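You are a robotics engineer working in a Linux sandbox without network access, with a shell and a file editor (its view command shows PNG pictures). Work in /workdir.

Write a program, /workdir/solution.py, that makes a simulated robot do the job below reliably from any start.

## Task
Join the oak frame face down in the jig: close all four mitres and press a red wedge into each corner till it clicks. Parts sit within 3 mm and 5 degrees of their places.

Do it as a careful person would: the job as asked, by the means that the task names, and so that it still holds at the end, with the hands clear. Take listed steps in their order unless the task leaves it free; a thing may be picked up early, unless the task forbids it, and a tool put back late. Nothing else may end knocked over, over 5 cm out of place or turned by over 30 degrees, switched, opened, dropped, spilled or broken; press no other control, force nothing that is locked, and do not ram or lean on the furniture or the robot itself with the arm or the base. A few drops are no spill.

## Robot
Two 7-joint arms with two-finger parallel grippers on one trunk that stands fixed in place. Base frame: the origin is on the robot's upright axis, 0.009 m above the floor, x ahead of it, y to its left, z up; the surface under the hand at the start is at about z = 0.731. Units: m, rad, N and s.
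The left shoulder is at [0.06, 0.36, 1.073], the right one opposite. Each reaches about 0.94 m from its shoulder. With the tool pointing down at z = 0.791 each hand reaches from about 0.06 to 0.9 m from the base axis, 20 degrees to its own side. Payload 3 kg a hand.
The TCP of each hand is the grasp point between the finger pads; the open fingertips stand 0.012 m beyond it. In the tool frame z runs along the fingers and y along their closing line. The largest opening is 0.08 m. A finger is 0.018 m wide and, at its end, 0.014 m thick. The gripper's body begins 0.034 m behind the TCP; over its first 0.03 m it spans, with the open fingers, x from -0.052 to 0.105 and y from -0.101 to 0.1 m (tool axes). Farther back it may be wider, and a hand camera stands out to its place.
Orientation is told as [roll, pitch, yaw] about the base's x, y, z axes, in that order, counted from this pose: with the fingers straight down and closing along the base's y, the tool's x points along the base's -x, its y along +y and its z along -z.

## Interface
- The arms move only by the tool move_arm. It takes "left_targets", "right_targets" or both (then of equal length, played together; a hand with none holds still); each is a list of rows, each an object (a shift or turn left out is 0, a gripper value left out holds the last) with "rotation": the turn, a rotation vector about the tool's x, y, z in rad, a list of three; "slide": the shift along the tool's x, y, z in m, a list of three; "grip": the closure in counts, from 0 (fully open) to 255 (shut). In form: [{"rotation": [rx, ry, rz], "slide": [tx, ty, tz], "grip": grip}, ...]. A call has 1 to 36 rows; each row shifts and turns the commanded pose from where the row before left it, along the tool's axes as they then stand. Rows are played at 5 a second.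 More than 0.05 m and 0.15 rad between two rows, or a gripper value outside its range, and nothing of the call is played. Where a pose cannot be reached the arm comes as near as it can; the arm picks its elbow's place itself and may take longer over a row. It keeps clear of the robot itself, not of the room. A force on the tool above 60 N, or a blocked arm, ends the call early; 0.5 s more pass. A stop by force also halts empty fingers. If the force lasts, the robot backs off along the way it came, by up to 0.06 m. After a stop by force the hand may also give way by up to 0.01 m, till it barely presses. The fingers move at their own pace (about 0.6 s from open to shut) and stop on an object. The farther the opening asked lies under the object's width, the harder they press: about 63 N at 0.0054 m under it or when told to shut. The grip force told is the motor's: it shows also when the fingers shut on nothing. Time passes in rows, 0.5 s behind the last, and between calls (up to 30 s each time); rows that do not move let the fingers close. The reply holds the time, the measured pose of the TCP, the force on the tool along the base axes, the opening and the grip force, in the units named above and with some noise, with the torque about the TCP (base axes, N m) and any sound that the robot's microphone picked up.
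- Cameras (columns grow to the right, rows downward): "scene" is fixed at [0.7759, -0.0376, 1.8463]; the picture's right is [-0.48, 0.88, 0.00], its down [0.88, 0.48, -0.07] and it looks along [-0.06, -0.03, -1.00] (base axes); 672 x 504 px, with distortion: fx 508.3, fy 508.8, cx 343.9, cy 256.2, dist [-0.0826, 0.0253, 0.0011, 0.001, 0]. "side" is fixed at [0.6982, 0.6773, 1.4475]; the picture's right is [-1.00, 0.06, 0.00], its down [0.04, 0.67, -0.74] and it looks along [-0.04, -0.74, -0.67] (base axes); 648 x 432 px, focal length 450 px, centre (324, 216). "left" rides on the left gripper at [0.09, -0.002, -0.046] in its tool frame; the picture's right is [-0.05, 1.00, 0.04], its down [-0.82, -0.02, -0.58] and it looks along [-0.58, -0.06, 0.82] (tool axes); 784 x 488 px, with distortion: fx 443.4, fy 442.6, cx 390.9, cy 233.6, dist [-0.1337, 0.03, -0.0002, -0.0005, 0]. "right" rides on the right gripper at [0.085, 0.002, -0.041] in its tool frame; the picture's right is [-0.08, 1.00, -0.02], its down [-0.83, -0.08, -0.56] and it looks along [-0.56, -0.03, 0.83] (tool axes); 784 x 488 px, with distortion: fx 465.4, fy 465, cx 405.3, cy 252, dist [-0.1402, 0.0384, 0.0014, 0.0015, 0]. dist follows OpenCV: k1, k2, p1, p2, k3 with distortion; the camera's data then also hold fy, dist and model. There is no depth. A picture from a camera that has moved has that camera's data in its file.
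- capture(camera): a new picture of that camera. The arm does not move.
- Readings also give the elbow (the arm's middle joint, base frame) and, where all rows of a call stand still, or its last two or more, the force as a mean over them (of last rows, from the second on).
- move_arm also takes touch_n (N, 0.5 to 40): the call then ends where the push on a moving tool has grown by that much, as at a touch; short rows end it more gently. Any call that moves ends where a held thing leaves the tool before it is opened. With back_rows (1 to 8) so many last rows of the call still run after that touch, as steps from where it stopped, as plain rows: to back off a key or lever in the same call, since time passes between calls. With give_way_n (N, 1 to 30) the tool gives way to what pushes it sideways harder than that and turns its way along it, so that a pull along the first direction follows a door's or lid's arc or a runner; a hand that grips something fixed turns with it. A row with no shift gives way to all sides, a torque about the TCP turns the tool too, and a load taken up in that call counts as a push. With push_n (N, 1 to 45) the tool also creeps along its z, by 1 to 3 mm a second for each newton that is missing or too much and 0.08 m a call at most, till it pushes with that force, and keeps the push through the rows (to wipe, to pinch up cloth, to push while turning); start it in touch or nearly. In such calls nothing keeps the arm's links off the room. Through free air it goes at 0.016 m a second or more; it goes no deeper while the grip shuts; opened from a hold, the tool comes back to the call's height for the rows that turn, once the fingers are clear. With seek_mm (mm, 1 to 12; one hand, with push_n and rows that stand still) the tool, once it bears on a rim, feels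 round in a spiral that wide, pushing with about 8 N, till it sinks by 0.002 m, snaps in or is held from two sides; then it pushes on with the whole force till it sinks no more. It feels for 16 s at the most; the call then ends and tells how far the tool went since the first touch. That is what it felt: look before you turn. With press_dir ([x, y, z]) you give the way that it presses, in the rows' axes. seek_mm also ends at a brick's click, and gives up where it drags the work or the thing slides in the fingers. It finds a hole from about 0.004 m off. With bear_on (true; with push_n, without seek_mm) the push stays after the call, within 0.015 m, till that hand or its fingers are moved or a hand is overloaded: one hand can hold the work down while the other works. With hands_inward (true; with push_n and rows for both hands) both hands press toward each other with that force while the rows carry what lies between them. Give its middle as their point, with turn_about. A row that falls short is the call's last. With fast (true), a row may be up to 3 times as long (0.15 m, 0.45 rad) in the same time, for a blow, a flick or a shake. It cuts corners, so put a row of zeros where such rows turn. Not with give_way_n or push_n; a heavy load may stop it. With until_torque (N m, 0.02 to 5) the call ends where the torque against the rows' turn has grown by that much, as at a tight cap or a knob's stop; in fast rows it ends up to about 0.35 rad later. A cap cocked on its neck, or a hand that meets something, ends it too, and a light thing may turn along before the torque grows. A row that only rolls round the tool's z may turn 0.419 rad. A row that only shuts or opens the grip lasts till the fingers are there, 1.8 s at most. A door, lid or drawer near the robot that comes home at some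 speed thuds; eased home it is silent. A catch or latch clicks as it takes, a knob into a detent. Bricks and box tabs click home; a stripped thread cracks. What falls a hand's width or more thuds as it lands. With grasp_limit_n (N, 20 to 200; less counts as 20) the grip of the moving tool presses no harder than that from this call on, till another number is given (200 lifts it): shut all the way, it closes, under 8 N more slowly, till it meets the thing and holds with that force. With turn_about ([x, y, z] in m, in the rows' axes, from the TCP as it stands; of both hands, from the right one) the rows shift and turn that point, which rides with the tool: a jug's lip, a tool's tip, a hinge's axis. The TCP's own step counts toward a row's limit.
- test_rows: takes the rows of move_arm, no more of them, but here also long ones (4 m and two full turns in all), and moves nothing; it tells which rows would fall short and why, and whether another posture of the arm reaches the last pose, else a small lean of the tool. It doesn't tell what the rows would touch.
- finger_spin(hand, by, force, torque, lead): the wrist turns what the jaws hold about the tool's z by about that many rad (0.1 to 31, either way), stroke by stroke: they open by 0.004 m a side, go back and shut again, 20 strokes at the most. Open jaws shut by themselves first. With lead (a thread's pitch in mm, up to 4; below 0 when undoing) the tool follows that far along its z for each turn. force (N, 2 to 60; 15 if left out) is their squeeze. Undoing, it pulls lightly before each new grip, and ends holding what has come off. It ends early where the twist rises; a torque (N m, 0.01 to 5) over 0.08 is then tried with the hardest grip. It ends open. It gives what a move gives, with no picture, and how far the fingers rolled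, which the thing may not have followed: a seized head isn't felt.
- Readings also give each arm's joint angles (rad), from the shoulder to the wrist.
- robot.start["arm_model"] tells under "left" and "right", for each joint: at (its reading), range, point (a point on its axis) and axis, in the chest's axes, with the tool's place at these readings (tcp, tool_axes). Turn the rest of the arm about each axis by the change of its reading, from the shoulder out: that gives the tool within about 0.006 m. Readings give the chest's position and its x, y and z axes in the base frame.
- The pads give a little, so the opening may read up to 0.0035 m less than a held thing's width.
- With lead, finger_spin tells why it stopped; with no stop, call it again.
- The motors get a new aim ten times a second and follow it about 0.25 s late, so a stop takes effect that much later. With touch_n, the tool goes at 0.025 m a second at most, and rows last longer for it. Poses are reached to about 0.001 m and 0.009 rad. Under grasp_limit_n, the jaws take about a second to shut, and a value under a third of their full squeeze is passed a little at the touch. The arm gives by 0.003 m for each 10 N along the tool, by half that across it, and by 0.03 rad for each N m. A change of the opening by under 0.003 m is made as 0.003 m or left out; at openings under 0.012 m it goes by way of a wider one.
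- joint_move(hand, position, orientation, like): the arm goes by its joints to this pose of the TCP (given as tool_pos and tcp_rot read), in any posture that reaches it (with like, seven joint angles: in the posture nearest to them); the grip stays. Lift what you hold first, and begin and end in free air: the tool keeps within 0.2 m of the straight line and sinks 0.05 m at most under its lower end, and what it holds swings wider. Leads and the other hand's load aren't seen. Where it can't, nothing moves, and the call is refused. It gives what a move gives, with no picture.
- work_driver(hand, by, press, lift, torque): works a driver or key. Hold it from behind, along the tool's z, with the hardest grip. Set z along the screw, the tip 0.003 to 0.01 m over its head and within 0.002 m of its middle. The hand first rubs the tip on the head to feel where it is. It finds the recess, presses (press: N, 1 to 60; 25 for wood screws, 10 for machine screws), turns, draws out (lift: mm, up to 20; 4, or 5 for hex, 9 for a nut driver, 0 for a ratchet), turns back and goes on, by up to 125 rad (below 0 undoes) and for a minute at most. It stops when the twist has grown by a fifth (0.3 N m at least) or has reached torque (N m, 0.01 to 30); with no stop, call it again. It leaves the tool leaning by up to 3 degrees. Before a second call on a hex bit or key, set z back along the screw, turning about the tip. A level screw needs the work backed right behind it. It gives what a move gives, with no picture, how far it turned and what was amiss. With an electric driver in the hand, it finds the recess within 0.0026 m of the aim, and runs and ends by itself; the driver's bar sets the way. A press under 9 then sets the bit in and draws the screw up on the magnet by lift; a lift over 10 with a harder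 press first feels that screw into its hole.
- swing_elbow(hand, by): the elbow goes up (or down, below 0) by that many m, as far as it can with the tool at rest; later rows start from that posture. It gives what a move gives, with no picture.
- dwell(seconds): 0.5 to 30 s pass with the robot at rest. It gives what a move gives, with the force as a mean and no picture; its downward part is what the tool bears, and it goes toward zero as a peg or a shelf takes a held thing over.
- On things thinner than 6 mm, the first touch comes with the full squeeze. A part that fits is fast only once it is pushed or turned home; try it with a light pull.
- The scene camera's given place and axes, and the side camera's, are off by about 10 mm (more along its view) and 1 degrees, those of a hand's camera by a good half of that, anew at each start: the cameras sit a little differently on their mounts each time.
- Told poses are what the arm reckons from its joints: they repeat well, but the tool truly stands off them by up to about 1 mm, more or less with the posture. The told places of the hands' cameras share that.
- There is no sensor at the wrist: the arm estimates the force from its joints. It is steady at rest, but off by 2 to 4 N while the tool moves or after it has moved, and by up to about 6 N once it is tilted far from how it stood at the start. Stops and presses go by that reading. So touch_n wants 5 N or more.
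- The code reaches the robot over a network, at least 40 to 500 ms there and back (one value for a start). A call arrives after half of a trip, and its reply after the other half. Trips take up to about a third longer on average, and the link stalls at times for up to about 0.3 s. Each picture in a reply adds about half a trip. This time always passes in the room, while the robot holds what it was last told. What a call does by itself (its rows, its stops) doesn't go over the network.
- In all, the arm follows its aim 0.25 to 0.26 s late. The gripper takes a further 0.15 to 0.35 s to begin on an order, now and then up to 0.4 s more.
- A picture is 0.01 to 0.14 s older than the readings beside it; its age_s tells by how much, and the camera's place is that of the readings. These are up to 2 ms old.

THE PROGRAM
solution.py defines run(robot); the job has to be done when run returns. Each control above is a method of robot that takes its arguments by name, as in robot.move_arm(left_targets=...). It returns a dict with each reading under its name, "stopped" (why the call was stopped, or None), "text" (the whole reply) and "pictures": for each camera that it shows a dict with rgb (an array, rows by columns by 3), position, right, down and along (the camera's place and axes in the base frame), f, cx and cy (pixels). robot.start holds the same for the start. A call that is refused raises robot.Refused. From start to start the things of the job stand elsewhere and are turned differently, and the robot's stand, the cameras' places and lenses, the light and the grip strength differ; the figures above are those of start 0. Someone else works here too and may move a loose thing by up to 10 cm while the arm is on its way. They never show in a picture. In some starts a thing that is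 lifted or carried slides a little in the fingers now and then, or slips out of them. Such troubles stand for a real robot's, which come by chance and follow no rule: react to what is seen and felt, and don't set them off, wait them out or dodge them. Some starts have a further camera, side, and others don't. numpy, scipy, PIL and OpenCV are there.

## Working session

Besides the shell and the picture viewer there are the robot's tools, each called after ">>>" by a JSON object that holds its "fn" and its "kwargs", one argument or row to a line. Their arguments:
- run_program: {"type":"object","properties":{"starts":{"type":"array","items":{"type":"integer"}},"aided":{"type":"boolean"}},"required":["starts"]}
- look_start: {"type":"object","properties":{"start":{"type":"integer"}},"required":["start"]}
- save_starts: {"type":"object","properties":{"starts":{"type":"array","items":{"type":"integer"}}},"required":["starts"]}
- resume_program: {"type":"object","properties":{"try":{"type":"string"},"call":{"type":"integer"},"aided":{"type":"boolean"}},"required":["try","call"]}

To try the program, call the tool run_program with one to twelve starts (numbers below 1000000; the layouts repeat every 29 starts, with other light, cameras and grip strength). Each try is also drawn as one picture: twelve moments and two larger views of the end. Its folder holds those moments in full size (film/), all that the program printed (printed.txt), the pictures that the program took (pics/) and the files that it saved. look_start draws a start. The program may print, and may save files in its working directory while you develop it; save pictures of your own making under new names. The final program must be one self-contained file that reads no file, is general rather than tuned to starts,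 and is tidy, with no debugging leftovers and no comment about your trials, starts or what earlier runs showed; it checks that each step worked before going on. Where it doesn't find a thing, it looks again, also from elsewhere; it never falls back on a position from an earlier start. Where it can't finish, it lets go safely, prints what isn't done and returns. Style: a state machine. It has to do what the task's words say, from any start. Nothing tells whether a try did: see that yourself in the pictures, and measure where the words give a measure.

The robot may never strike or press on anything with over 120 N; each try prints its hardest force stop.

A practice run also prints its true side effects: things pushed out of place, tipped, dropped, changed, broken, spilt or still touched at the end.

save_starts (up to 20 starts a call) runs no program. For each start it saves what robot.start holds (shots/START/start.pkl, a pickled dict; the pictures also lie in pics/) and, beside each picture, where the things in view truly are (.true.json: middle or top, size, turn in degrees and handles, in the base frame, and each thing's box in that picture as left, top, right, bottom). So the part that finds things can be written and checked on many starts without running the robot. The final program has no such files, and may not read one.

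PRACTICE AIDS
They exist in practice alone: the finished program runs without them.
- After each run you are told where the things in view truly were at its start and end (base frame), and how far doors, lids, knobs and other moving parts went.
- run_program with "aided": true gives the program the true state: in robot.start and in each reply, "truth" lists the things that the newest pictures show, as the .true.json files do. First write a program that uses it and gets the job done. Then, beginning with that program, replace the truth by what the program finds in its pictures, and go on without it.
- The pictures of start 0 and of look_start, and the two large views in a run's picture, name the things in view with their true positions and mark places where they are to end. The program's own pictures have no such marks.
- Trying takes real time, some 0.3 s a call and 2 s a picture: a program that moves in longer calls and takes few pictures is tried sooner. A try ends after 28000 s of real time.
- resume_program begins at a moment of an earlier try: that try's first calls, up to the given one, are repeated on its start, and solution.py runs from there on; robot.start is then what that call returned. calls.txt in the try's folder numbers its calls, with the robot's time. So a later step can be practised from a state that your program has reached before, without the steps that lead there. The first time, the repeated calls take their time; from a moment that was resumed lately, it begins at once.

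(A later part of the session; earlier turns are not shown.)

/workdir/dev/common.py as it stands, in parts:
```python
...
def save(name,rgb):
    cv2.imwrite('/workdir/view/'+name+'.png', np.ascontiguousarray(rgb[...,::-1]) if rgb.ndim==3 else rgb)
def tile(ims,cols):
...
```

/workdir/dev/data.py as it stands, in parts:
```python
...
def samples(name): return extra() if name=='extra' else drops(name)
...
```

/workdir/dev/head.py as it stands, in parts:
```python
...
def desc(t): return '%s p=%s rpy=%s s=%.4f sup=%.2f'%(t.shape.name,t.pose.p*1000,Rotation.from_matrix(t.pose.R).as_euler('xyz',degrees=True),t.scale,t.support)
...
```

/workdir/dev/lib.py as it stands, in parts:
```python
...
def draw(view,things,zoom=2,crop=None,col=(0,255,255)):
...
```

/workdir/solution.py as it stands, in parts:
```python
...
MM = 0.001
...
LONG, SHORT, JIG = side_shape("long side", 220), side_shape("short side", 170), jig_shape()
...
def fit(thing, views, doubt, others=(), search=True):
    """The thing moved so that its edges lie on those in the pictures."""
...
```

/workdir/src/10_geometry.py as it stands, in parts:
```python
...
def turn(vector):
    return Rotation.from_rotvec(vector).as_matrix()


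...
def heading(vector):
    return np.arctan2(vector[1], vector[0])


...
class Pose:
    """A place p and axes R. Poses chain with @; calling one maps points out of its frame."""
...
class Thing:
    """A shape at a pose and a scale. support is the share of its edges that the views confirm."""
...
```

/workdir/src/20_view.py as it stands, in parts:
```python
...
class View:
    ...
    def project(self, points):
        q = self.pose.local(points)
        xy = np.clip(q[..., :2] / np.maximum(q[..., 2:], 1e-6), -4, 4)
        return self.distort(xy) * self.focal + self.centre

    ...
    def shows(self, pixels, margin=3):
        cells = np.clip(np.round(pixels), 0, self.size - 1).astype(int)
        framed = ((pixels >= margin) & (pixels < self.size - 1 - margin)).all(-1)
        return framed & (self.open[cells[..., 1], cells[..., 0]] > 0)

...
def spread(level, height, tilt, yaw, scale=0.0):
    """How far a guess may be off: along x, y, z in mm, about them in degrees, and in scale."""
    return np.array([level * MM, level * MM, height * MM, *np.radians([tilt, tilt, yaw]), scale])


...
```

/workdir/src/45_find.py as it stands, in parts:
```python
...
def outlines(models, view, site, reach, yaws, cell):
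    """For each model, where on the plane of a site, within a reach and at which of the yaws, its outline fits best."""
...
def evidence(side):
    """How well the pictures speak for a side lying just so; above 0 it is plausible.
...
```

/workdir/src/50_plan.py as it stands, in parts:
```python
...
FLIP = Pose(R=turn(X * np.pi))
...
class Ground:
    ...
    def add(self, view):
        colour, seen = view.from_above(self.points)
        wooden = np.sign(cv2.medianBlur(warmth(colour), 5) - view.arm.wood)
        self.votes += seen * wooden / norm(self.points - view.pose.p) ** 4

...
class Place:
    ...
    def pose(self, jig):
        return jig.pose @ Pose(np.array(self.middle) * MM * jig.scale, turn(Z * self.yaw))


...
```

```bash
cd /workdir/dev && export OMP_NUM_THREADS=1 OPENBLAS_NUM_THREADS=1; python - <<'EOF'
from data import *
t,sc,V=samples('drops')[19]
for v in V: print([(u['centre'],u['tilt']) for u in v.truth if 'short oak' in u['name']])
t,sc,V=samples('extra')[4]; s=Thing(SHORT,Pose(t['centre'],turn(Z*np.radians(t['yaw']))@FLIP.R),sc)
print([v.shows(v.project(s.edges)).mean() for v in V])
EOF
```

```text
[([0.677, 0.098, 0.756], 0), ([0.695, -0.014, 0.754], 90)]
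[([0.677, 0.098, 0.756], 0), ([0.695, -0.014, 0.754], 90)]
[([0.677, 0.098, 0.756], 0), ([0.695, -0.014, 0.754], 90)]
[np.float64(0.769811320754717), np.float64(1.0), np.float64(1.0)]
```

```bash
cd /workdir/dev && export OMP_NUM_THREADS=1 OPENBLAS_NUM_THREADS=1; python - <<'EOF'
from data import *
ims=[]
for name,k,roll in(('drops',19,np.pi/2),('extra',4,np.pi)):
    t,sc,V=samples(name)[k]; s=Thing(SHORT,Pose(t['centre'],turn(Z*np.radians(t['yaw']))@turn(X*roll)),sc); table=V[0].arm.table
    f=fit(s,V[1:],spread(1,2,1,1)); print(desc(f),evidence(f),f.foot-table)
    models = [Thing(SHORT, Pose(R=turn(X * roll)), sc) for roll in (0, np.pi / 2)]
    site = Pose([*s.pose.p[:2], np.clip(s.pose.p[2] - 0.014, table, table + 0.025)], turn(Z * heading(s.pose.R[:, 0])))
    for v in V[1:]:
        G=list(outlines(models,v,site,(.045,.018),np.radians(np.add.outer((0, 180), np.arange(-16, 17, 2)).ravel()),MM))
        for g in G: print('   ',desc(g))
        ims.append(draw(v,[f],1.3,(s.pose.p,230)))
save('p',tile(ims,4))
EOF
```

```text
short side p=[694.95 -14.74 754.75] rpy=[  90.7    -0.12 -170.45] s=0.9405 sup=0.60 118.49543585478219 -0.00043539635883604877
    short side p=[690.48  -5.66 750.35] rpy=[0. 0. 8.] s=0.9405 sup=0.62
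    short side p=[690.48  -5.66 756.93] rpy=[90.  0.  2.] s=0.9405 sup=0.66
    short side p=[693.44  -5.14 750.35] rpy=[0. 0. 8.] s=0.9405 sup=0.60
    short side p=[693.44  -5.14 756.93] rpy=[90.  0.  2.] s=0.9405 sup=0.69
short side p=[752.63  42.83 752.83] rpy=[-177.2     0.24  165.85] s=0.9850 sup=0.60 58.503915382012536 -0.0022481764492447986
    short side p=[753.    43.   754.33] rpy=[  0.    0.  -13.5] s=0.9850 sup=0.46
    short side p=[749.5   28.41 761.22] rpy=[ 90.    0.  162.5] s=0.9850 sup=0.49
    short side p=[753.    43.   754.33] rpy=[  0.    0.  -13.5] s=0.9850 sup=0.42
    short side p=[749.5   28.41 761.22] rpy=[ 90.    0.  172.5] s=0.9850 sup=0.47
```

View /workdir/view/p.png

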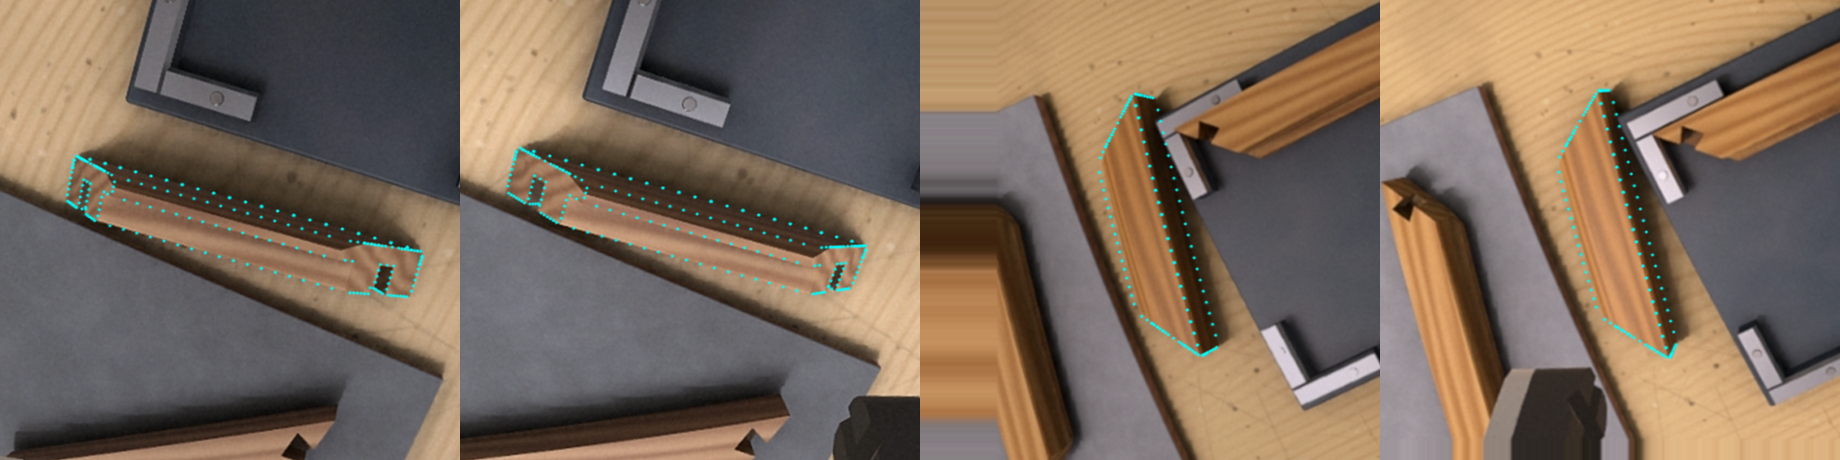

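```bash
cd /workdir && wc -l src/*.py && cat src/10_geometry.py src/20_view.py
```

```text
  194 src/10_geometry.py
  178 src/20_view.py
  172 src/30_arm.py
   73 src/40_calibrate.py
  202 src/45_find.py
  363 src/50_plan.py
  583 src/60_job.py
 1765 total
"""Join the oak frame in its jig: lay in the four mitred sides, then press a wedge into each corner."""
import copy
import itertools
from dataclasses import dataclass, replace
from functools import cached_property, lru_cache

import cv2
import numpy as np
from scipy import ndimage
from scipy.optimize import least_squares
from scipy.spatial.transform import Rotation

MM = 0.001
X, Y, Z = np.eye(3)


# ---------------------------------------------------------------- geometry

def turn(vector):
    return Rotation.from_rotvec(vector).as_matrix()


def rotvec(matrix):
    return Rotation.from_matrix(matrix).as_rotvec()


def norm(vector):
    return np.linalg.norm(vector, axis=-1)


def unit(vector):
    return vector / np.maximum(norm(vector), 1e-12)[..., None]


def heading(vector):
    return np.arctan2(vector[1], vector[0])


def wrap(angle):
    return (angle + np.pi) % (2 * np.pi) - np.pi


def nearest_axis(vector):
    return np.sign(vector) * np.eye(3)[abs(vector).argmax()]


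def lattice(*axes):
    return np.stack(np.meshgrid(*axes, indexing="ij"), -1).astype(float)


class Pose:
    """A place p and axes R. Poses chain with @; calling one maps points out of its frame."""

    def __init__(self, p=np.zeros(3), R=np.eye(3)):
        self.p, self.R = np.array(p, float), R

    def __matmul__(self, other):
        return Pose(self(other.p), self.R @ other.R)

    def __call__(self, points):
        return points @ self.R.T + self.p

    def local(self, points):
        return (points - self.p) @ self.R

    def inverse(self):
        return Pose(-self.p @ self.R, self.R.T)

    def moved(self, shift, spin=np.zeros(3)):
        return Pose(self.p + shift, turn(spin) @ self.R)

    def differs(self, other, distance=0.1 * MM, angle=0.001):
        return norm(self.p - other.p) > distance or norm(rotvec(self.R.T @ other.R)) > angle


class Shape:
    """A solid made of upright prisms on one floor, given in mm at nominal size."""

    CELL = 0.2 * MM

    def __init__(self, name, floor, prisms, spacing):
        self.name, self.floor = name, floor * MM
        self.prisms = [(np.array(outline, float) * MM, top * MM) for outline, top in prisms]
        self.corners = np.array([[*xy, z] for outline, top in self.prisms
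                                 for xy in outline for z in (self.floor, top)])
        self.half = abs(self.corners).max(0)
        self.origin = -self.half[:2] - MM
        self.tops = np.full(np.ceil(-2 * self.origin / self.CELL).astype(int), -1, np.float32)
        for outline, top in self.prisms:
            cells = np.round((outline - self.origin)[:, ::-1] / self.CELL * 16).astype(np.int32)
            cv2.fillPoly(self.tops, [cells], top, shift=4)
        self.points, self.tangents, self.outward = self.sample_edges(spacing * MM)

    def holds(self, points):
        cells = np.round((points[..., :2] - self.origin) / self.CELL).astype(int)
        cells = np.clip(cells, 0, np.array(self.tops.shape) - 1)
        return (points[..., 2] > self.floor) & (points[..., 2] < self.tops[cells[..., 0], cells[..., 1]])

    def sample_edges(self, spacing):
        """Points on the convex edges, with the edge's direction and the way out of the solid."""
        points, tangents = [], []
        for outline, top in self.prisms:
            for a, b in zip(outline, np.roll(outline, -1, 0)):
                for start, end in np.array([[[*a, top], [*b, top]], [[*a, self.floor], [*b, self.floor]],
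                                            [[*a, self.floor], [*a, top]]]):
                    length = norm(end - start)
                    count = max(2, round(min(length / spacing, 2.5 * np.sqrt(length / spacing))))
                    points += [start + (end - start) * (k + 1) / (count + 1) for k in range(count)]
                    tangents += [unit(end - start)] * count
        points, tangents = np.array(points), np.array(tangents)
        across = unit(np.cross(tangents, [0.3, 0.5, 0.8]))
        angles = np.linspace(0, 2 * np.pi, 24, endpoint=False)[:, None, None]
        ring = np.cos(angles) * across + np.sin(angles) * np.cross(tangents, across)
        inside = self.holds(points + MM * ring)
        convex = (inside.mean(0) < 0.4) & inside.any(0)
        return points[convex], tangents[convex], -unit((ring * inside[..., None]).sum(0))[convex]


class Rim(Shape):
    """The mouth of a hole: of its edges only the upper ones are looked for."""

    def sample_edges(self, spacing):
        edges = super().sample_edges(spacing)
        return [part[edges[0][:, 2] == 0] for part in edges]


def rectangle(x0, x1, y0, y1):
    return [(x0, y0), (x1, y0), (x1, y1), (x0, y1)]


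def mirrored(outline):
    return list(outline) + [(-x, y) for x, y in reversed(outline)]


def side_shape(name, length):
    """A side face down: x along it, its outer face at -y, the rabbet at +y, a pocket in each mitre."""
    end = length / 2
    mouth, along, inward = np.array([end - 15, -3]), unit(np.array([-1, 1])), unit(np.array([-1, -1]))
    pocket = [mouth + a * along + b * inward for a, b in ((-4.25, 0), (-6.7, 10.2), (6.7, 10.2), (4.25, 0))]
    tip, heel = (end, -18), (end - 36, 18)
    return Shape(name, -11, [(mirrored([tip, heel]), -2.7), (mirrored([tip, *pocket, (end - 29, 11)]), 11)], 2.5)


def jig_shape():
    """The plate with two bars at each corner; the origin is in the plate's upper face."""
    bars = [(np.array(bar) * signs, 12) for signs in itertools.product((1, -1), repeat=2)
            for bar in (rectangle(65, 122.3, 87.3, 97.3), rectangle(112.3, 122.3, 45.3, 85.4))]
    return Shape("jig", -14, [(rectangle(-130, 130, -105, 105), -1)] + bars, 6)


def bow_tie(length, end, waist):
    return [(length, -end), (length, end), (0, waist), (-length, end), (-length, -end), (0, -waist)]


LONG, SHORT, JIG = side_shape("long side", 220), side_shape("short side", 170), jig_shape()
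WEDGE = Shape("wedge", -6.4, [(bow_tie(10, 6.35, 4.1), 6.4)], 2)
POCKET = Rim("pocket", -2, [(bow_tie(10.2, 6.7, 4.25), 0)], 1.5)


@dataclass(eq=False)
class Thing:
    """A shape at a pose and a scale. support is the share of its edges that the views confirm."""
    shape: Shape
    pose: Pose
    scale: float
    support: float = 0.0
    views: tuple = ()

    def at(self, pose):
        return replace(self, pose=pose)

    def place(self, points):
        return self.pose(points * self.scale)

    def holds(self, points):
        return self.shape.holds(self.pose.local(points) / self.scale)

    @property
    def half(self):
        return self.shape.half * self.scale

    @property
    def corners(self):
        return self.place(self.shape.corners)

    @property
    def edges(self):
        return self.place(self.shape.points)

    @property
    def foot(self):
        return self.corners[:, 2].min()


# ---------------------------------------------------------------- pictures

def warmth(colour):
    return np.log((colour[..., 0] + 8) / (colour[..., 2] + 8))


def brownness(colour):
    return warmth(colour) + np.log((colour[..., 0] + 8) / (colour[..., 1] + 8))


def redness(colour):
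    return np.log((colour[..., 0] + 8) / (colour[..., 1:].max(-1) + 8))


class View:
    """A picture with its lens and the camera's pose: as told, and as corrected."""

    def __init__(self, picture, arm=None):
        self.arm = arm
        self.rgb = np.asarray(picture["rgb"], np.float32)
        self.size = np.array(self.rgb.shape[1::-1])
        axes = np.column_stack([picture[key] for key in ("right", "down", "along")])
        self.told = Pose(picture["position"], turn(rotvec(axes)))
        self.pose = self.told @ arm.correction if arm else self.told
        self.focal = np.array([picture["f"], picture.get("fy", picture["f"])])
        self.centre = np.array([picture["cx"], picture["cy"]])
        self.dist = np.array(picture.get("dist", np.zeros(5)), float)
        self.open = np.ones(self.rgb.shape[:2], np.uint8)

    @cached_property
    def brown(self):
        return brownness(cv2.blur(self.rgb, (5, 5)))

    def within(self, frame):
        """The same view, told in the axes of a frame."""
        view = copy.copy(self)
        view.pose = frame.inverse() @ self.pose
        return view

    def distort(self, xy):
        k1, k2, p1, p2, k3 = self.dist
        x, y = xy[..., 0], xy[..., 1]
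        r = np.minimum(x * x + y * y, 2.0)
        gain = 1 + r * (k1 + r * (k2 + r * k3))
        return np.stack([x * gain + 2 * p1 * x * y + p2 * (r + 2 * x * x),
                         y * gain + 2 * p2 * x * y + p1 * (r + 2 * y * y)], -1)

    def project(self, points):
        q = self.pose.local(points)
        xy = np.clip(q[..., :2] / np.maximum(q[..., 2:], 1e-6), -4, 4)
        return self.distort(xy) * self.focal + self.centre

    def rays(self, pixels):
        """Directions in the camera's own axes."""
        target = (np.asarray(pixels, float) - self.centre) / self.focal
        xy = target.copy()
        for _ in range(15):
            xy += target - self.distort(xy)
        return np.concatenate([xy, np.ones_like(xy[..., :1])], -1)

    def hit(self, pixels, height):
        ray = self.rays(pixels) @ self.pose.R.T
        return self.pose.p + ray * (height - self.pose.p[2]) / np.minimum(ray[..., 2:], -1e-3)

    def shows(self, pixels, margin=3):
        cells = np.clip(np.round(pixels), 0, self.size - 1).astype(int)
        framed = ((pixels >= margin) & (pixels < self.size - 1 - margin)).all(-1)
        return framed & (self.open[cells[..., 1], cells[..., 0]] > 0)

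    def cover(self, points):
        """Rule out the part of the picture that a convex body hides."""
        cv2.fillConvexPoly(self.open, cv2.convexHull(self.project(points).astype(np.int32)), 0)

    def distance_from(self, points):
        """For each pixel, how many pixels it lies outside of a convex body."""
        outside = cv2.fillConvexPoly(np.ones_like(self.open), cv2.convexHull(self.project(points).astype(np.int32)), 0)
        return cv2.distanceTransform(outside, cv2.DIST_L2, 3)

    def sample(self, pixels, image=None):
        return cv2.remap(self.rgb if image is None else image, pixels.astype(np.float32), None,
                         cv2.INTER_CUBIC, borderMode=cv2.BORDER_REPLICATE)

    def from_above(self, points):
        """The colours at a lattice of points, and which of them are in the picture."""
        pixels = self.project(points)
        return np.maximum(self.sample(pixels), 0), self.shows(pixels)


class Edges:
    """Colour steps in the pictures, searched across those edges of a thing that should be in sight."""

    STEP = 0.5

    def __init__(self, thing, views, reach, others=()):
        self.offsets = np.arange(-reach, reach + 0.1, self.STEP)
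        scans = [self.scan(thing, view, others) for view in views]
        self.index, self.slopes, contrast = (np.concatenate(part) for part in zip(*scans))
        before, here, after = contrast[:, :-2], contrast[:, 1:-1], contrast[:, 2:]
        peak = (here > before) & (here >= after)
        shift = (after - before) / np.maximum(2 * (2 * here - before - after), 1e-9)
        peaks_first = np.argsort(~peak, kind="stable")[:, :peak.sum(1).max(initial=1)]
        self.places = np.take_along_axis(self.offsets[1:-1] + self.STEP * shift * peak, peaks_first, 1)
        self.weights = np.take_along_axis(peak * here ** 2 / (here ** 2 + 0.06 ** 2), peaks_first, 1)

    def scan(self, thing, view, others):
        points = thing.edges
        pixels = view.project(points)
        sight = points + thing.shape.outward @ thing.pose.R.T * 0.3 * MM
        sight = sight + np.geomspace(0.7 * MM, 0.06, 20)[:, None, None] * unit(view.pose.p - points)
        seen = view.shows(pixels)
        for body in (thing, *others):
            seen &= ~body.holds(sight).any(0)
        if not seen.any():
            return np.zeros(0, int), np.zeros((0, 7)), np.zeros((0, len(self.offsets)))
        points, pixels = points[seen], pixels[seen]
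        motion = np.stack([view.project(points + 1e-4 * axis) - pixels for axis in (X, Y, Z)], -1) / 1e-4
        along = unit(np.einsum("nij,nj->ni", motion, thing.shape.tangents[seen] @ thing.pose.R.T))
        across = along[:, ::-1] * [1, -1]
        slope, lever = np.einsum("nij,ni->nj", motion, across), points - thing.pose.p
        line = pixels[:, None] + self.offsets[:, None] * across[:, None]
        colour = np.mean([view.sample(line + k * along[:, None]) for k in (-1.2, 0, 1.2)], 0)
        step = ndimage.gaussian_filter1d(colour, 1.2, 1, order=1, mode="nearest") / self.STEP
        step /= ndimage.gaussian_filter1d(colour, 12, 1, mode="nearest") + 25
        light = step.mean(-1)
        contrast = np.sqrt(light ** 2 + 4 * step.var(-1)) * view.shows(line, 0)
        return np.flatnonzero(seen), np.column_stack([slope, np.cross(lever, slope), (slope * lever).sum(1)]), contrast

    def nearness(self, shifts, blur):
        return self.weights * np.exp(-0.5 * ((self.places - shifts[:, None]) / blur) ** 2)

    def support(self, change=np.zeros(7), blur=0.9):
        return self.nearness(self.slopes @ change, blur).max(1).sum() / (len(self.slopes) + 8)

    def best_changes(self, spread, count):
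        """Of many trial changes of pose, those that lay the most edges on colour steps."""
        table = np.stack([self.nearness(np.full(len(self.slopes), at), 1.8).max(1) for at in self.offsets], 1)
        trials = np.random.default_rng(0).normal(size=(1500, 7)) * spread
        cells = np.round((trials @ self.slopes.T - self.offsets[0]) / self.STEP).astype(int)
        scores = table[np.arange(len(table)), np.clip(cells, 0, table.shape[1] - 1)].sum(1)
        return trials[np.argsort(-scores)[:count]]

    def settle(self, change, spread, drift, blurs):
        """Draw the edges onto the steps near them; spread weighs against leaving the first guess."""
        scaled = self.slopes * spread
        for blur in blurs:
            near = self.nearness(self.slopes @ change, blur) ** 2
            total = near.sum(1) + 1e-9
            weight = total / (total + 0.15) / blur ** 2
            target = (near * self.places).sum(1) / total + self.slopes @ drift
            normal = scaled.T @ (scaled * weight[:, None]) + np.eye(7)
            change = np.linalg.solve(normal, scaled.T @ (weight * target)) * spread - drift
        return change


def spread(level, height, tilt, yaw, scale=0.0):
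    """How far a guess may be off: along x, y, z in mm, about them in degrees, and in scale."""
    return np.array([level * MM, level * MM, height * MM, *np.radians([tilt, tilt, yaw]), scale])


def fit(thing, views, doubt, others=(), search=True):
    """The thing moved so that its edges lie on those in the pictures."""
    drift = np.zeros(7)
    zoom = max(view.focal[0] / norm(view.pose.p - thing.pose.p) for view in views)
    wide = int(np.clip(2.5 * zoom * (norm(doubt[:3]) + doubt[5] * thing.half[0]), 6, 50))
    for reach in ((wide, 6, 5, 4) if search else (6, 5, 4)):
        edges = Edges(thing, views, reach, others)
        if len(edges.slopes) < 12:
            return Thing(thing.shape, thing.pose, thing.scale)
        starts = [np.zeros(7), *(edges.best_changes(doubt, 6) if search else ())]
        blurs = np.geomspace(3.5 if search else reach / 2.5, 1.1, 10)
        change = max((edges.settle(start, doubt, drift, blurs) for start in starts), key=edges.support)
        drift += change
        thing = Thing(thing.shape, thing.pose.moved(change[:3], change[3:6]), thing.scale * (1 + change[6]),
                      edges.support(change), views)
        search = False
    return thing
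```

```bash
cd /workdir && cat src/45_find.py
```

```text
# ---------------------------------------------------------------- finding things

def edge_maps(view, points, pool):
    """For eight edge directions, how clear an edge lies near each point of a lattice, thinned by pool."""
    colour, seen = view.from_above(points)
    smooth = cv2.GaussianBlur(colour, (0, 0), 0.8)
    down, across = np.gradient(smooth, axis=(0, 1)) / (cv2.blur(colour, (11, 11)) + 25)
    steps = np.array([norm(across * np.cos(a) - down * np.sin(a)) for a in np.arange(8) * np.pi / 8], np.float32)
    steps = np.maximum(steps - 0.7 * np.roll(steps, 4, 0), 0) ** 2 * seen
    return [cv2.blur(cv2.dilate(step / (step + 0.1 ** 2), np.ones((pool + 1,) * 2)), (pool,) * 2)[::pool, ::pool]
            for step in steps]


def outlines(models, view, site, reach, yaws, cell):
    """For each model, where on the plane of a site, within a reach and at which of the yaws, its outline fits best."""
    view, storey, pitch = view.within(site), 7 * MM, 3 * cell
    border = int(max(norm(model.half) for model in models) / pitch) + 1
    rows, columns = (2 * np.array(reach) / pitch).astype(int) + 1
    floor = lattice(*[np.arange(-3 * border, 3 * (count + border)) * cell for count in (rows, columns)], [0])[:, :, 0]
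    maps = lru_cache(lambda level: edge_maps(view, floor - (*reach, -storey * level), 3))
    for model in models:
        tangents = model.shape.tangents @ model.pose.R.T
        upper = (model.shape.outward @ model.pose.R[2] > -0.55) & (abs(tangents[:, 2]) < 0.8)
        edges, bearings = model.edges[upper], heading(tangents[upper].T)
        levels = [maps(round((z - model.foot) / storey)) for z in edges[:, 2]]
        scores = np.zeros((len(yaws), rows, columns), np.float32)
        for score, yaw in zip(scores, yaws):
            cells = np.round(edges @ turn(Z * yaw).T / pitch).astype(int) + border
            for (i, j, _), level, way in zip(cells, levels, np.round((bearings + yaw) * 8 / np.pi).astype(int) % 8):
                score += level[way][i:i + rows, j:j + columns]
        k, i, j = np.unravel_index(scores.argmax(), scores.shape)
        stand = Pose(np.array([i, j, 0]) * pitch - (*reach, model.foot), turn(Z * yaws[k]))
        yield Thing(model.shape, site @ stand @ model.pose, model.scale, scores.max() / len(edges))


def best(things):
    return max(things, key=lambda thing: thing.support, default=None)


def overlap(first, second):
    return any(a.holds(b.place(b.shape.points * 0.7)).mean() > 0.1 for a, b in ((first, second), (second, first)))


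def find_jig(views, table, cell):
    """The jig standing on a table of that height, or None."""
    models = [Thing(JIG, Pose(), scale) for scale in (1, 0.94, 0.97, 1.035, 1.07)]
    jig = best(outlines(models, views[0], Pose([0.65, 0, table]), (0.3, 0.5), np.radians(np.arange(0, 180, 2.5)), cell))
    log("jig guess", desc(jig))  # DEV
    if jig.support < 0.5:
        return None
    for _ in range(3):
        jig = fit(jig, views, spread(3, 0.01, 0.01, 1.5, 0.02))
        jig = jig.at(jig.pose.moved(Z * (table - jig.foot)))
    return fit(jig, views, spread(1, 2, 0.05, 0.5, 0.01), search=False) if len(views) > 1 else jig


def oak_map(view):
    """How much browner than the table each pixel is, from 0 to 1. The table's hue is fitted across the picture."""
    colour, excess = cv2.blur(view.rgb, (5, 5)), view.brown - view.arm.brown
    wooden = (warmth(colour) > view.arm.wood) & (colour[..., 0] > 0.3 * np.percentile(colour[..., 0], 80))
    x, y = np.indices(excess.shape) / len(excess)
    terms, sparse, hue = np.stack([x ** 0, x, y, x * x, x * y, y * y], -1), np.s_[::6, ::6], np.zeros(6)
    for _ in range(6):
        weights = wooden[sparse] / (1 + ((excess[sparse] - terms[sparse] @ hue) / 0.04) ** 2)
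        weighted = (terms[sparse] * weights[..., None]).reshape(-1, 6)
        hue = np.linalg.solve(weighted.T @ weighted + np.eye(6), weighted.T @ (weights * excess[sparse]).ravel())
    return np.tanh(np.maximum(excess - terms @ hue, 0) / 0.15).astype(np.float32) * wooden * view.open


def oak_bars(view, height, known):
    """Poses along the oak-coloured bars in a view, apart from known things; the clearest first."""
    oak = oak_map(view)
    offsets = lattice(*[np.arange(-0.45, 0.45, 5 * MM)] * 2, [0])[:, :, 0]
    frames = [Pose(view.hit(view.centre, height), turn(Z * yaw)) for yaw in np.radians(np.arange(0, 180, 4))]
    pixels = np.array([view.project(frame(offsets)) for frame in frames], np.float32)
    seen, bodies = view.shows(pixels), [thing.corners for thing in known]
    along = np.exp(-np.linspace(-1.25, 1.25, 45) ** 4)
    across = np.array([-1, -1, -1, -1, 0, 1, 3, 4, 4, 4, 3, 1, 0, -1, -1, -1, -1]) / 20
    for _ in range(5):
        for body in bodies:
            oak[view.distance_from(body) < 3] = 0
        scores = np.array([cv2.sepFilter2D(view.sample(grid, oak) * mask, -1, across, along / along.sum())
                           for grid, mask in zip(pixels, seen)])
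        if scores.max() < 0.22:
            return
        k, i, j = np.unravel_index(scores.argmax(), scores.shape)
        bar = frames[k] @ Pose(offsets[i, j])
        bar.score = scores.max()  # DEV
        bodies = [bar(box((-0.1, 0.1), (-0.018, 0.018), [0]))]
        yield bar


def is_oak(side):
    """Whether the pictures confirm a side by its edges and by its colour."""
    core = side.place(lattice(np.linspace(-0.6, 0.6, 15), (-0.6, -0.2, 0.3), [0.4])[:, :, 0] * side.shape.half)
    votes = [(warmth(colour) > view.arm.wood)[seen] for view in side.views for colour, seen in [view.from_above(core)]]
    return side.support > 0.35 and sum(map(np.sum, votes)) > 0.8 * sum(map(len, votes))


def contrast(side, view):
    """How much of a side's outline has browner wood within than without. Each end counts as much as a flank."""
    distance = view.distance_from(side.corners) * norm(view.pose.p - side.pose.p) / view.focal[0]
    within, without = (distance == 0) & (view.open > 0), (abs(distance - 5 * MM) < 3 * MM) & (view.open > 0)
    if within.sum() < 100:
        return 0
    steps = np.clip((np.percentile(view.brown[within], 30) - view.brown[without]) / 0.06, 0, 1)
    offsets = view.hit(np.argwhere(without)[:, ::-1], side.pose.p[2]) - side.pose.p
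    along, across = offsets @ side.pose.R[:, 0], offsets @ np.cross(Z, side.pose.R[:, 0])
    sectors = np.where(abs(along) > side.half[0] - 0.02, 2 * np.sign(along), np.sign(across))
    return np.mean([steps[sectors == k].mean() if (sectors == k).sum() > 20 else 0.5 for k in (-2, -1, 1, 2)])


def evidence(side):
    """How well the pictures speak for a side lying just so; above 0 it is plausible.
    Edges along the side count little, since the grain mimics them. A plain face fits anywhere more easily."""
    edges = Edges(side, side.views, 4)
    found = edges.nearness(np.zeros(len(edges.index)), 0.9).max(1)
    gains = np.where(abs(side.shape.tangents[edges.index, 0]) > 0.9, 0.4 * found - 0.12, 1.6 * found - 1)
    return gains.sum() + sum(50 * contrast(side, view) - 20 * (side.pose.R[2, 2] < -0.5) - 10 for view in side.views)


def find_side(views, bar, table, scale):
    """The side that lies about along a bar, on a face, on its edge or leaning; or None."""
    models = [Thing(shape, Pose(R=turn(X * roll)), scale) for shape in (LONG, SHORT) for roll in (0, np.pi / 2)]
    site = Pose([*bar.p[:2], np.clip(bar.p[2] - 0.014, table, table + 0.025)], turn(Z * heading(bar.R[:, 0])))
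    yaws, guesses = np.radians(np.add.outer((0, 180), np.arange(-16, 17, 2)).ravel()), []
    for guess in (guess for view in views for guess in outlines(models, view, site, (0.045, 0.018), yaws, MM)):
        if all(guess.shape is not other.shape or guess.pose.differs(other.pose, 5 * MM, 0.05) for other in guesses):
            guesses.append(guess)
    trials = [fit(guess.at(guess.pose @ Pose(R=turn(Y * flip) @ turn(X * roll))), views, spread(3, 8, 5, 2))
              for guess in guesses for flip in (0, np.pi) for roll in (0, 0.4, -0.4)]
    trials = sorted((trial for trial in trials if trial.support > 0.27), key=evidence)[-8:]
    trials += [fit(trial, views, spread(2, 5, 4, 1.5)) for trial in trials]
    side = max((trial for trial in trials if trial.foot > table - 8 * MM and is_oak(trial)), key=evidence, default=None)
    if side is None or evidence(side) < 0:
        return None
    levelled = side.pose.moved(0, np.cross(side.pose.R @ nearest_axis(side.pose.R[2]), Z))
    level = fit(side.at(levelled), views, spread(1, 2, 0.01, 0.5), search=False)
    return side if side.support > level.support + 0.06 else level


def red_blobs(view, height):
    """The outlines, in pixels, of red patches of a wedge's size at that height; the reddest first."""
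    red = cv2.GaussianBlur(redness(view.rgb), (0, 0), 0.7) * view.open
    span = np.ones((int(0.035 * view.focal[0] / max(view.pose.p[2] - height, 0.05)),) * 2)
    labels, _ = ndimage.label((red > 0.42) & (cv2.morphologyEx(red, cv2.MORPH_TOPHAT, span) > 0.3))
    blobs = {}
    for label in np.flatnonzero(np.bincount(labels.ravel()) > 8)[1:]:
        peak = np.percentile(red[labels == label], 90)
        patch = (labels == label) & (red > 0.6 * peak)
        outline = max(cv2.findContours(patch.astype(np.uint8), cv2.RETR_EXTERNAL, cv2.CHAIN_APPROX_NONE)[0], key=len)
        area = cv2.contourArea(view.hit(outline[:, 0], height)[:, :2].astype(np.float32) / MM)
        if peak > 0.55 and 70 < area < 1100 and view.shows(outline[:, 0]).all():
            blobs[peak] = outline[:, 0].astype(float)
    return [blobs[peak] for peak in sorted(blobs, reverse=True)]


def middle_of(outline):
    return np.array(cv2.minAreaRect(outline.astype(np.float32))[0])


def is_red(wedge, views):
    """Whether a view shows both halves of a wedge as one red patch."""
    halves = wedge.place(np.outer((0.5, -0.5), X) * WEDGE.half) + Z * wedge.half[2]
    return any(all(cv2.pointPolygonTest(blob.astype(np.float32), tuple(pixel), False) > 0 for pixel in view.project(halves))
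               for view in views for blob in red_blobs(view, halves[0, 2]))


def wedges_in(side):
    """The wedges that stick in the open mitres of a side."""
    poses = [Pose([end * (side.half[0] - 15 * MM * side.scale), -3 * MM * side.scale, 3.7 * MM * side.scale],
                  turn(Z * end * np.pi / 4)) for end in (1, -1)]
    wedges = [replace(side, shape=WEDGE, pose=side.pose @ pose) for pose in poses]
    return [wedge for wedge in wedges if is_red(wedge, side.views)]


def find_wedge(views, spot, scale):
    """The wedge nearest to a spot, however it lies, from its silhouettes in two close views; or None."""
    blobs = [min(red_blobs(view, spot[2]), key=lambda blob: norm(middle_of(blob) - view.project(spot)), default=None)
             for view in views]
    if any(blob is None for blob in blobs):
        return None
    middle = least_squares(lambda p: np.ravel([view.project(p) - middle_of(blob) for view, blob in zip(views, blobs)]),
                           spot, x_scale=MM).x
    ways = turn(np.outer(np.arange(12) * np.pi / 12, Z))[:, 0, :2].T

    def fits(trials, count, tilt):
        corners = middle + scale * WEDGE.corners @ trials.transpose(0, 2, 1)
        misfit = sum(norm(np.ptp(view.project(corners) @ ways, axis=1) - np.ptp(blob @ ways, axis=0))
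                     for view, blob in zip(views, blobs))
        return [fit(Thing(WEDGE, Pose(middle, R @ turn(X * roll)), scale), views, spread(0.5, 1.5, tilt, 3))
                for R in trials[np.argsort(misfit)[:count]] for roll in (0, np.pi / 2)]

    yaws = turn(np.outer(np.radians(np.arange(0, 180, 6)), Z))
    flat = best(fits(yaws, 2, 0.01) + fits(yaws @ turn(Y * np.pi / 2), 2, 0.01))
    tilted = best(fits(Rotation.random(4000, random_state=0).as_matrix(), 12, 6))
    log("wedge", flat.support, tilted.support)  # DEV
    leaning = abs(tilted.pose.R[2]).max() < np.cos(0.15) and tilted.support > flat.support + 0.05
    wedge = tilted if leaning else flat
    return wedge if wedge.support > 0.42 else None
```

```bash
cd /workdir && cat src/30_arm.py src/40_calibrate.py
```

```text
# ---------------------------------------------------------------- arms

DOWN = np.diag([-1.0, 1.0, -1.0])
OPEN = 0.08
TIP = 0.012
GIVE = np.array([0.35, 0.35, 0.48]) * MM  # how far an arm yields to a newton


class Setback(Exception):
    """A step did not work; the state machine looks again and decides how to go on."""


def attitude(yaw, lean=np.zeros(3)):
    """Tool axes with the fingers down, turned by yaw, then leaning about a level axis."""
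    return turn(lean) @ turn(Z * yaw) @ DOWN


def yaw_and_lean(R):
    axis = np.cross(R[:, 2], Z)
    lean = unit(axis) * np.arctan2(norm(axis), -R[2, 2])
    return heading((turn(-lean) @ R @ DOWN)[:, 0]), lean


def box(x, y, z):
    return lattice(x, y, z).reshape(-1, 3)


class Arm:
    """One arm with its gripper and its camera. aim is the pose that it was last told to take."""

    UPPER, FORE, WRIST, HAND = 0.327, 0.393, 0.088, 0.207

    def __init__(self, robot, name):
        self.robot, self.name, self.reply = robot, name, robot.start
        self.model = {key: np.array(value, float) for key, value in robot.start["arm_model"][name].items()}
        self.chest = Pose(robot.start["chest position"], np.transpose(robot.start["chest axes"]))
        self.shoulder = self.chest(self.model["point"][0])
        self.side = np.sign(self.shoulder[1])
        self.rest = Pose(self.shoulder + [0.3, 0, 0.13], attitude(0))
        self.aim = self.tool
        self.mount = self.tool.inverse() @ View(robot.start["pictures"][name]).told
        self.correction, self.wood = Pose(), None
        self.clicks = 0

    def reading(self, key):
        return np.array(self.reply[f"{self.name}_{key}"], float)

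    @property
    def tool(self):
        return Pose(self.reading("tool_pos"), Rotation.from_euler("xyz", self.reading("tcp_rot")).as_matrix() @ DOWN)

    @property
    def gap(self):
        return float(self.reading("finger_gap"))

    @property
    def force(self):
        return self.reading("contact_force")

    def posture(self, pose):
        """For a tool pose: the wrist's distance from the shoulder, its bend, and its roll from mid-range."""
        axis = pose.R[:, 2]
        line = pose.p - self.HAND * axis - self.shoulder
        ahead = unit(line - axis * (line @ axis))
        line = line - self.WRIST * ahead
        stretch = norm(line)
        cosine = (stretch ** 2 + self.FORE ** 2 - self.UPPER ** 2) / (2 * stretch * self.FORE)
        droop = 0.21 + np.arccos(min(1.0, cosine))
        forearm = np.cos(droop) * unit(line) - np.sin(droop) * unit(Z - line * line[2] / stretch ** 2)
        return stretch, forearm @ ahead, wrap(heading(-forearm @ pose.R) + self.side * np.pi / 4)

    def leeway(self, pose):
        """How much farther out the wrist may go; near the shoulder, little, so that the arm stays within the robot's width."""
        ahead, out, up = pose(-Z * self.HAND) - self.shoulder
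        return 0.06 + 2 * max(0, ahead - 0.6 * up - 0.42) - self.side * out

    def slack(self, pose, least_bend=0.25):
        """The room that the arm has to spare at a tool pose; below 0 it is out of reach or out of its lane."""
        stretch, bend, roll = self.posture(pose)
        hand, wrist = self.side * pose.p[1], self.side * pose(-Z * self.HAND)[1]
        lane = min(max(hand, abs(self.shoulder[1])) + 0.05 - wrist, min(hand, wrist) + 0.2, self.leeway(pose))
        return min(0.712 - stretch, stretch - 0.3, (bend - least_bend) / 4, (2.55 - abs(roll)) / 4, lane)

    def chain(self, angles):
        """The tool's pose and the elbow's place at these joint angles."""
        model, links = self.model, [self.chest]
        for point, R in zip(model["point"], turn(model["axis"] * (angles - model["at"])[:, None])):
            links.append(links[-1] @ Pose(point - R @ point, R))
        return links[-1] @ Pose(model["tcp"], model["tool_axes"].T), links[3](model["point"][3])

    def joints(self, pose):
        """Joint angles for a tool pose, with the elbow up and no farther out than the shoulder."""
        def misfit(angles):
            tool, elbow = self.chain(angles)
            outboard = np.maximum(0, self.side * np.array([elbow[1] - self.shoulder[1], angles[0] / 4]) + 0.01)
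            return [*300 * (tool.p - pose.p), *50 * (tool.R - pose.R).ravel(), *40 * outboard, 0.4 * angles[2]]

        low, high = self.model["range"].T
        roll = (low[6] + high[6]) / 2 + self.side * self.posture(pose)[2]
        guess = np.clip([0.2, 0.3, 0, 2, 0, 1, roll], low + 0.1, high - 0.1)
        return least_squares(misfit, guess, bounds=(low + 0.05, high - 0.02), ftol=1e-4, max_nfev=80).x

    def path(self, goal, step, swing, start=None):
        """Poses on the straight way to a goal, turning the way round that the wrist allows."""
        start = start or self.aim
        (yaw, lean), (end_yaw, end_lean) = yaw_and_lean(start.R), yaw_and_lean(goal.R)
        bearing = heading(goal.p - self.shoulder) - heading(start.p - self.shoulder)
        rough = self.posture(goal)[2] - self.posture(start)[2] + bearing
        spin = rough + wrap(end_yaw - yaw - rough)
        count = int(max(norm(goal.p - start.p) / step, (abs(spin) + 2 * norm(end_lean - lean)) / swing)) + 1
        return [Pose(start.p + t * (goal.p - start.p), attitude(yaw + t * spin, lean + t * (end_lean - lean)))
                for t in np.arange(1, count + 1) / count]

    def note(self, reply, aim):
        """Take in the reply to a move. False if the move ended early."""
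        self.reply = reply
        self.clicks += any(sound in str(reply.get("heard")) for sound in ("snap", "click"))
        whole = not reply["stopped"] and not any("out of reach" in key for key in reply)
        self.aim = aim if whole else self.tool
        return whole

    def stage(self, goal):
        """The next pose on the way to a goal and its joint angles, so near that the elbow does not swing out."""
        now = self.reading("joint angles")
        for step in (0.2, 0.1, 0.05, 0.025):
            pose, *later = self.path(goal, step, 1.6)
            pose = pose.moved(Y * self.side * min(0, self.leeway(pose))) if later else pose
            angles = self.joints(pose)
            out = [self.side * self.chain(now + t * (angles - now))[1][1] for t in np.linspace(0, 1, 5)]
            if max(out) < max(out[0], out[-1], abs(self.shoulder[1])) + 8 * MM:
                break
        return pose, angles

    def travel(self, goal):
        """Go to a pose through free air, by the joints."""
        while self.aim.differs(goal):
            pose, angles = self.stage(goal)
            reply = self.robot.joint_move(hand=self.name, position=pose.p.tolist(), like=angles.tolist(),
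                                          orientation=Rotation.from_matrix(pose.R @ DOWN).as_euler("xyz").tolist())
            if not self.note(reply, pose):
                raise Setback(f"the {self.name} arm stopped on its way")

    def move(self, *goals, step=0.02, gap=None, rest=0, **options):
        """Go straight through nearby goals, then stand still for rest rows. False if it ended early."""
        poses = [self.aim]
        for goal in goals:
            poses += self.path(goal, step, 0.14, poses[-1])
        poses += poses[-1:] * rest
        rows = [{"rotation": rotvec(a.R.T @ b.R).tolist(), "slide": a.local(b.p).tolist()}
                for a, b in zip(poses, poses[1:])]
        if gap is not None:
            rows[0]["grip"] = int(np.clip(round(255 * (1 - gap / OPEN)), 0, 255))
        return all(self.note(self.robot.move_arm(**{f"{self.name}_targets": rows[k:k + 36]}, **options), poses[-1])
                   for k in range(0, len(rows), 36))

    def grip(self, gap):
        self.move(gap=gap, rest=3)

    def look(self):
        self.move(rest=1)
        view = View(self.robot.capture(camera=self.name)["pictures"][self.name], self)
        for side in (1, -1):
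            span = side * (self.gap / 2 - 2 * MM), side * (self.gap / 2 + 0.028)
            view.cover(self.tool(box((-0.013, 0.013), span, (-0.03, TIP + 2 * MM))))
        return view

    def viewpoint(self, target, distance, yaw, tilt):
        """The tool pose that has a target in the middle of the picture; tilt turns the camera downward."""
        R = attitude(yaw) @ turn(Y * tilt)
        return Pose(target - R @ self.mount(Z * distance), R)


# ---------------------------------------------------------------- camera mount

def grain(view, points, margin, wood):
    """The table's grain as seen from above, and where a whole patch of it is in the picture."""
    colour, seen = view.from_above(points)
    seen &= cv2.blur(warmth(colour), (5, 5)) > wood
    light = np.log(colour.sum(-1) + 24)
    seen = cv2.erode(seen.astype(np.uint8), np.ones((margin, margin), np.uint8), borderValue=0)
    return cv2.GaussianBlur(light, (0, 0), 1.0) - cv2.GaussianBlur(light, (0, 0), 4), seen


def peak_offset(scores):
    """Where a clear, rounded peak lies, counted from the middle of the scores; else None."""
    i, j = np.unravel_index(scores.argmax(), scores.shape)
    if scores[i, j] < 0.7 or min(i, j) < 1 or max(i, j) > len(scores) - 2:
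        return None
    q = scores[i - 1:i + 2, j - 1:j + 2].astype(float)
    skew = (q[0, 2] + q[2, 0] - q[0, 0] - q[2, 2]) / 4
    curve = np.array([[2 * q[1, 1] - q[0, 1] - q[2, 1], skew], [skew, 2 * q[1, 1] - q[1, 0] - q[1, 2]]])
    if np.linalg.eigvalsh(curve)[0] < 0.015:
        return None
    fine = np.linalg.solve(curve, [q[2, 1] - q[0, 1], q[1, 2] - q[1, 0]]) / 2
    return fine + (i, j) - len(scores) // 2 if abs(fine).max() < 1 else None


def shared_spots(views, middle, wood, search, cell=0.7 * MM, half=14):
    """Spots on the table that two views show, as rows of: view, view, pixel, pixel."""
    points = middle + lattice(*[np.arange(-350, 350) * cell] * 2, [0])[:, :, 0]
    grains = [grain(view, points, 2 * half + 9, wood) for view in views]
    wide, rows = half + search, []
    inner = np.pad(np.ones((len(points) - 2 * wide,) * 2, np.uint8), wide)
    for a, b in itertools.combinations(range(len(views)), 2):
        (first, seen), (second, also_seen) = grains[a], grains[b]
        spots = cv2.goodFeaturesToTrack(first, 40, 0.01, half, mask=seen & also_seen & inner, blockSize=5)
        for j, i in () if spots is None else spots[:, 0].astype(int):
            offset = peak_offset(cv2.matchTemplate(second[i - wide:i + wide + 1, j - wide:j + wide + 1],
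                                                   first[i - half:i + half + 1, j - half:j + half + 1],
                                                   cv2.TM_CCOEFF_NORMED))
            if offset is not None:
                twin = points[i, j] + np.append(offset, 0) * cell
                rows.append([a, b, *views[a].project(points[i, j]), *views[b].project(twin)])
    return np.array(rows)


def calibrate(views, middle):
    """From views of the table: the correction of the camera's mount, the least warmth of wood, the table's height.
    The unknowns are the mount's shift and turn, the height, and how far the arm stood off its told pose in each view."""
    places, axes = np.array([view.told.p for view in views]), np.array([view.told.R for view in views])

    def misfit(x, trust, *pairs):
        errors = x[7:].reshape(-1, 2, 3)
        starts, turns = places + axes @ x[:3] + errors[:, 0] - Z * x[6], turn(errors[:, 1]) @ axes @ turn(x[3:6])
        lines = [(starts[index], np.einsum("nij,nj->ni", turns[index], rays)) for index, rays in pairs]
        first, second = (start - ray * start[:, 2:] / ray[:, 2:] for start, ray in lines)
        return np.append((first - second)[:, :2] / starts[:, 2].mean(), errors * trust * [[2], [1]])

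    wood = np.percentile([warmth(view.rgb[::4, ::4]) for view in views], 70) - 0.21
    x = np.concatenate([np.zeros(6), middle[2:], np.zeros(6 * len(views))])
    for search, tolerance, trust in ((45, 0.01, 20), (5, 0.0015, 0.9)):
        spots = shared_spots(views, np.append(middle[:2], x[6]), wood, search)
        if len(spots) < 40:
            raise Setback("too little of the table's grain is in sight")
        pairs = [(spots[:, k].astype(int), views[0].rays(spots[:, 2 + 2 * k:4 + 2 * k])) for k in (0, 1)]
        x = least_squares(misfit, x, loss="cauchy", f_scale=tolerance, x_scale=0.01, args=(trust, *pairs)).x
        correction = Pose(x[:3], turn(x[3:6]))
        for view in views:
            view.pose = view.told @ correction
    log("calib", len(spots), wood, x[:7] * 1000, np.median(abs(misfit(x, trust, *pairs))) * 1000, np.median(abs(x[7:])) * 1000)  # DEV
    if np.median(abs(misfit(x, trust, *pairs))) > 0.001 or np.median(abs(x[7:])) > 0.001:
        raise Setback("the views of the table do not agree")
    return correction, wood, x[6]
```

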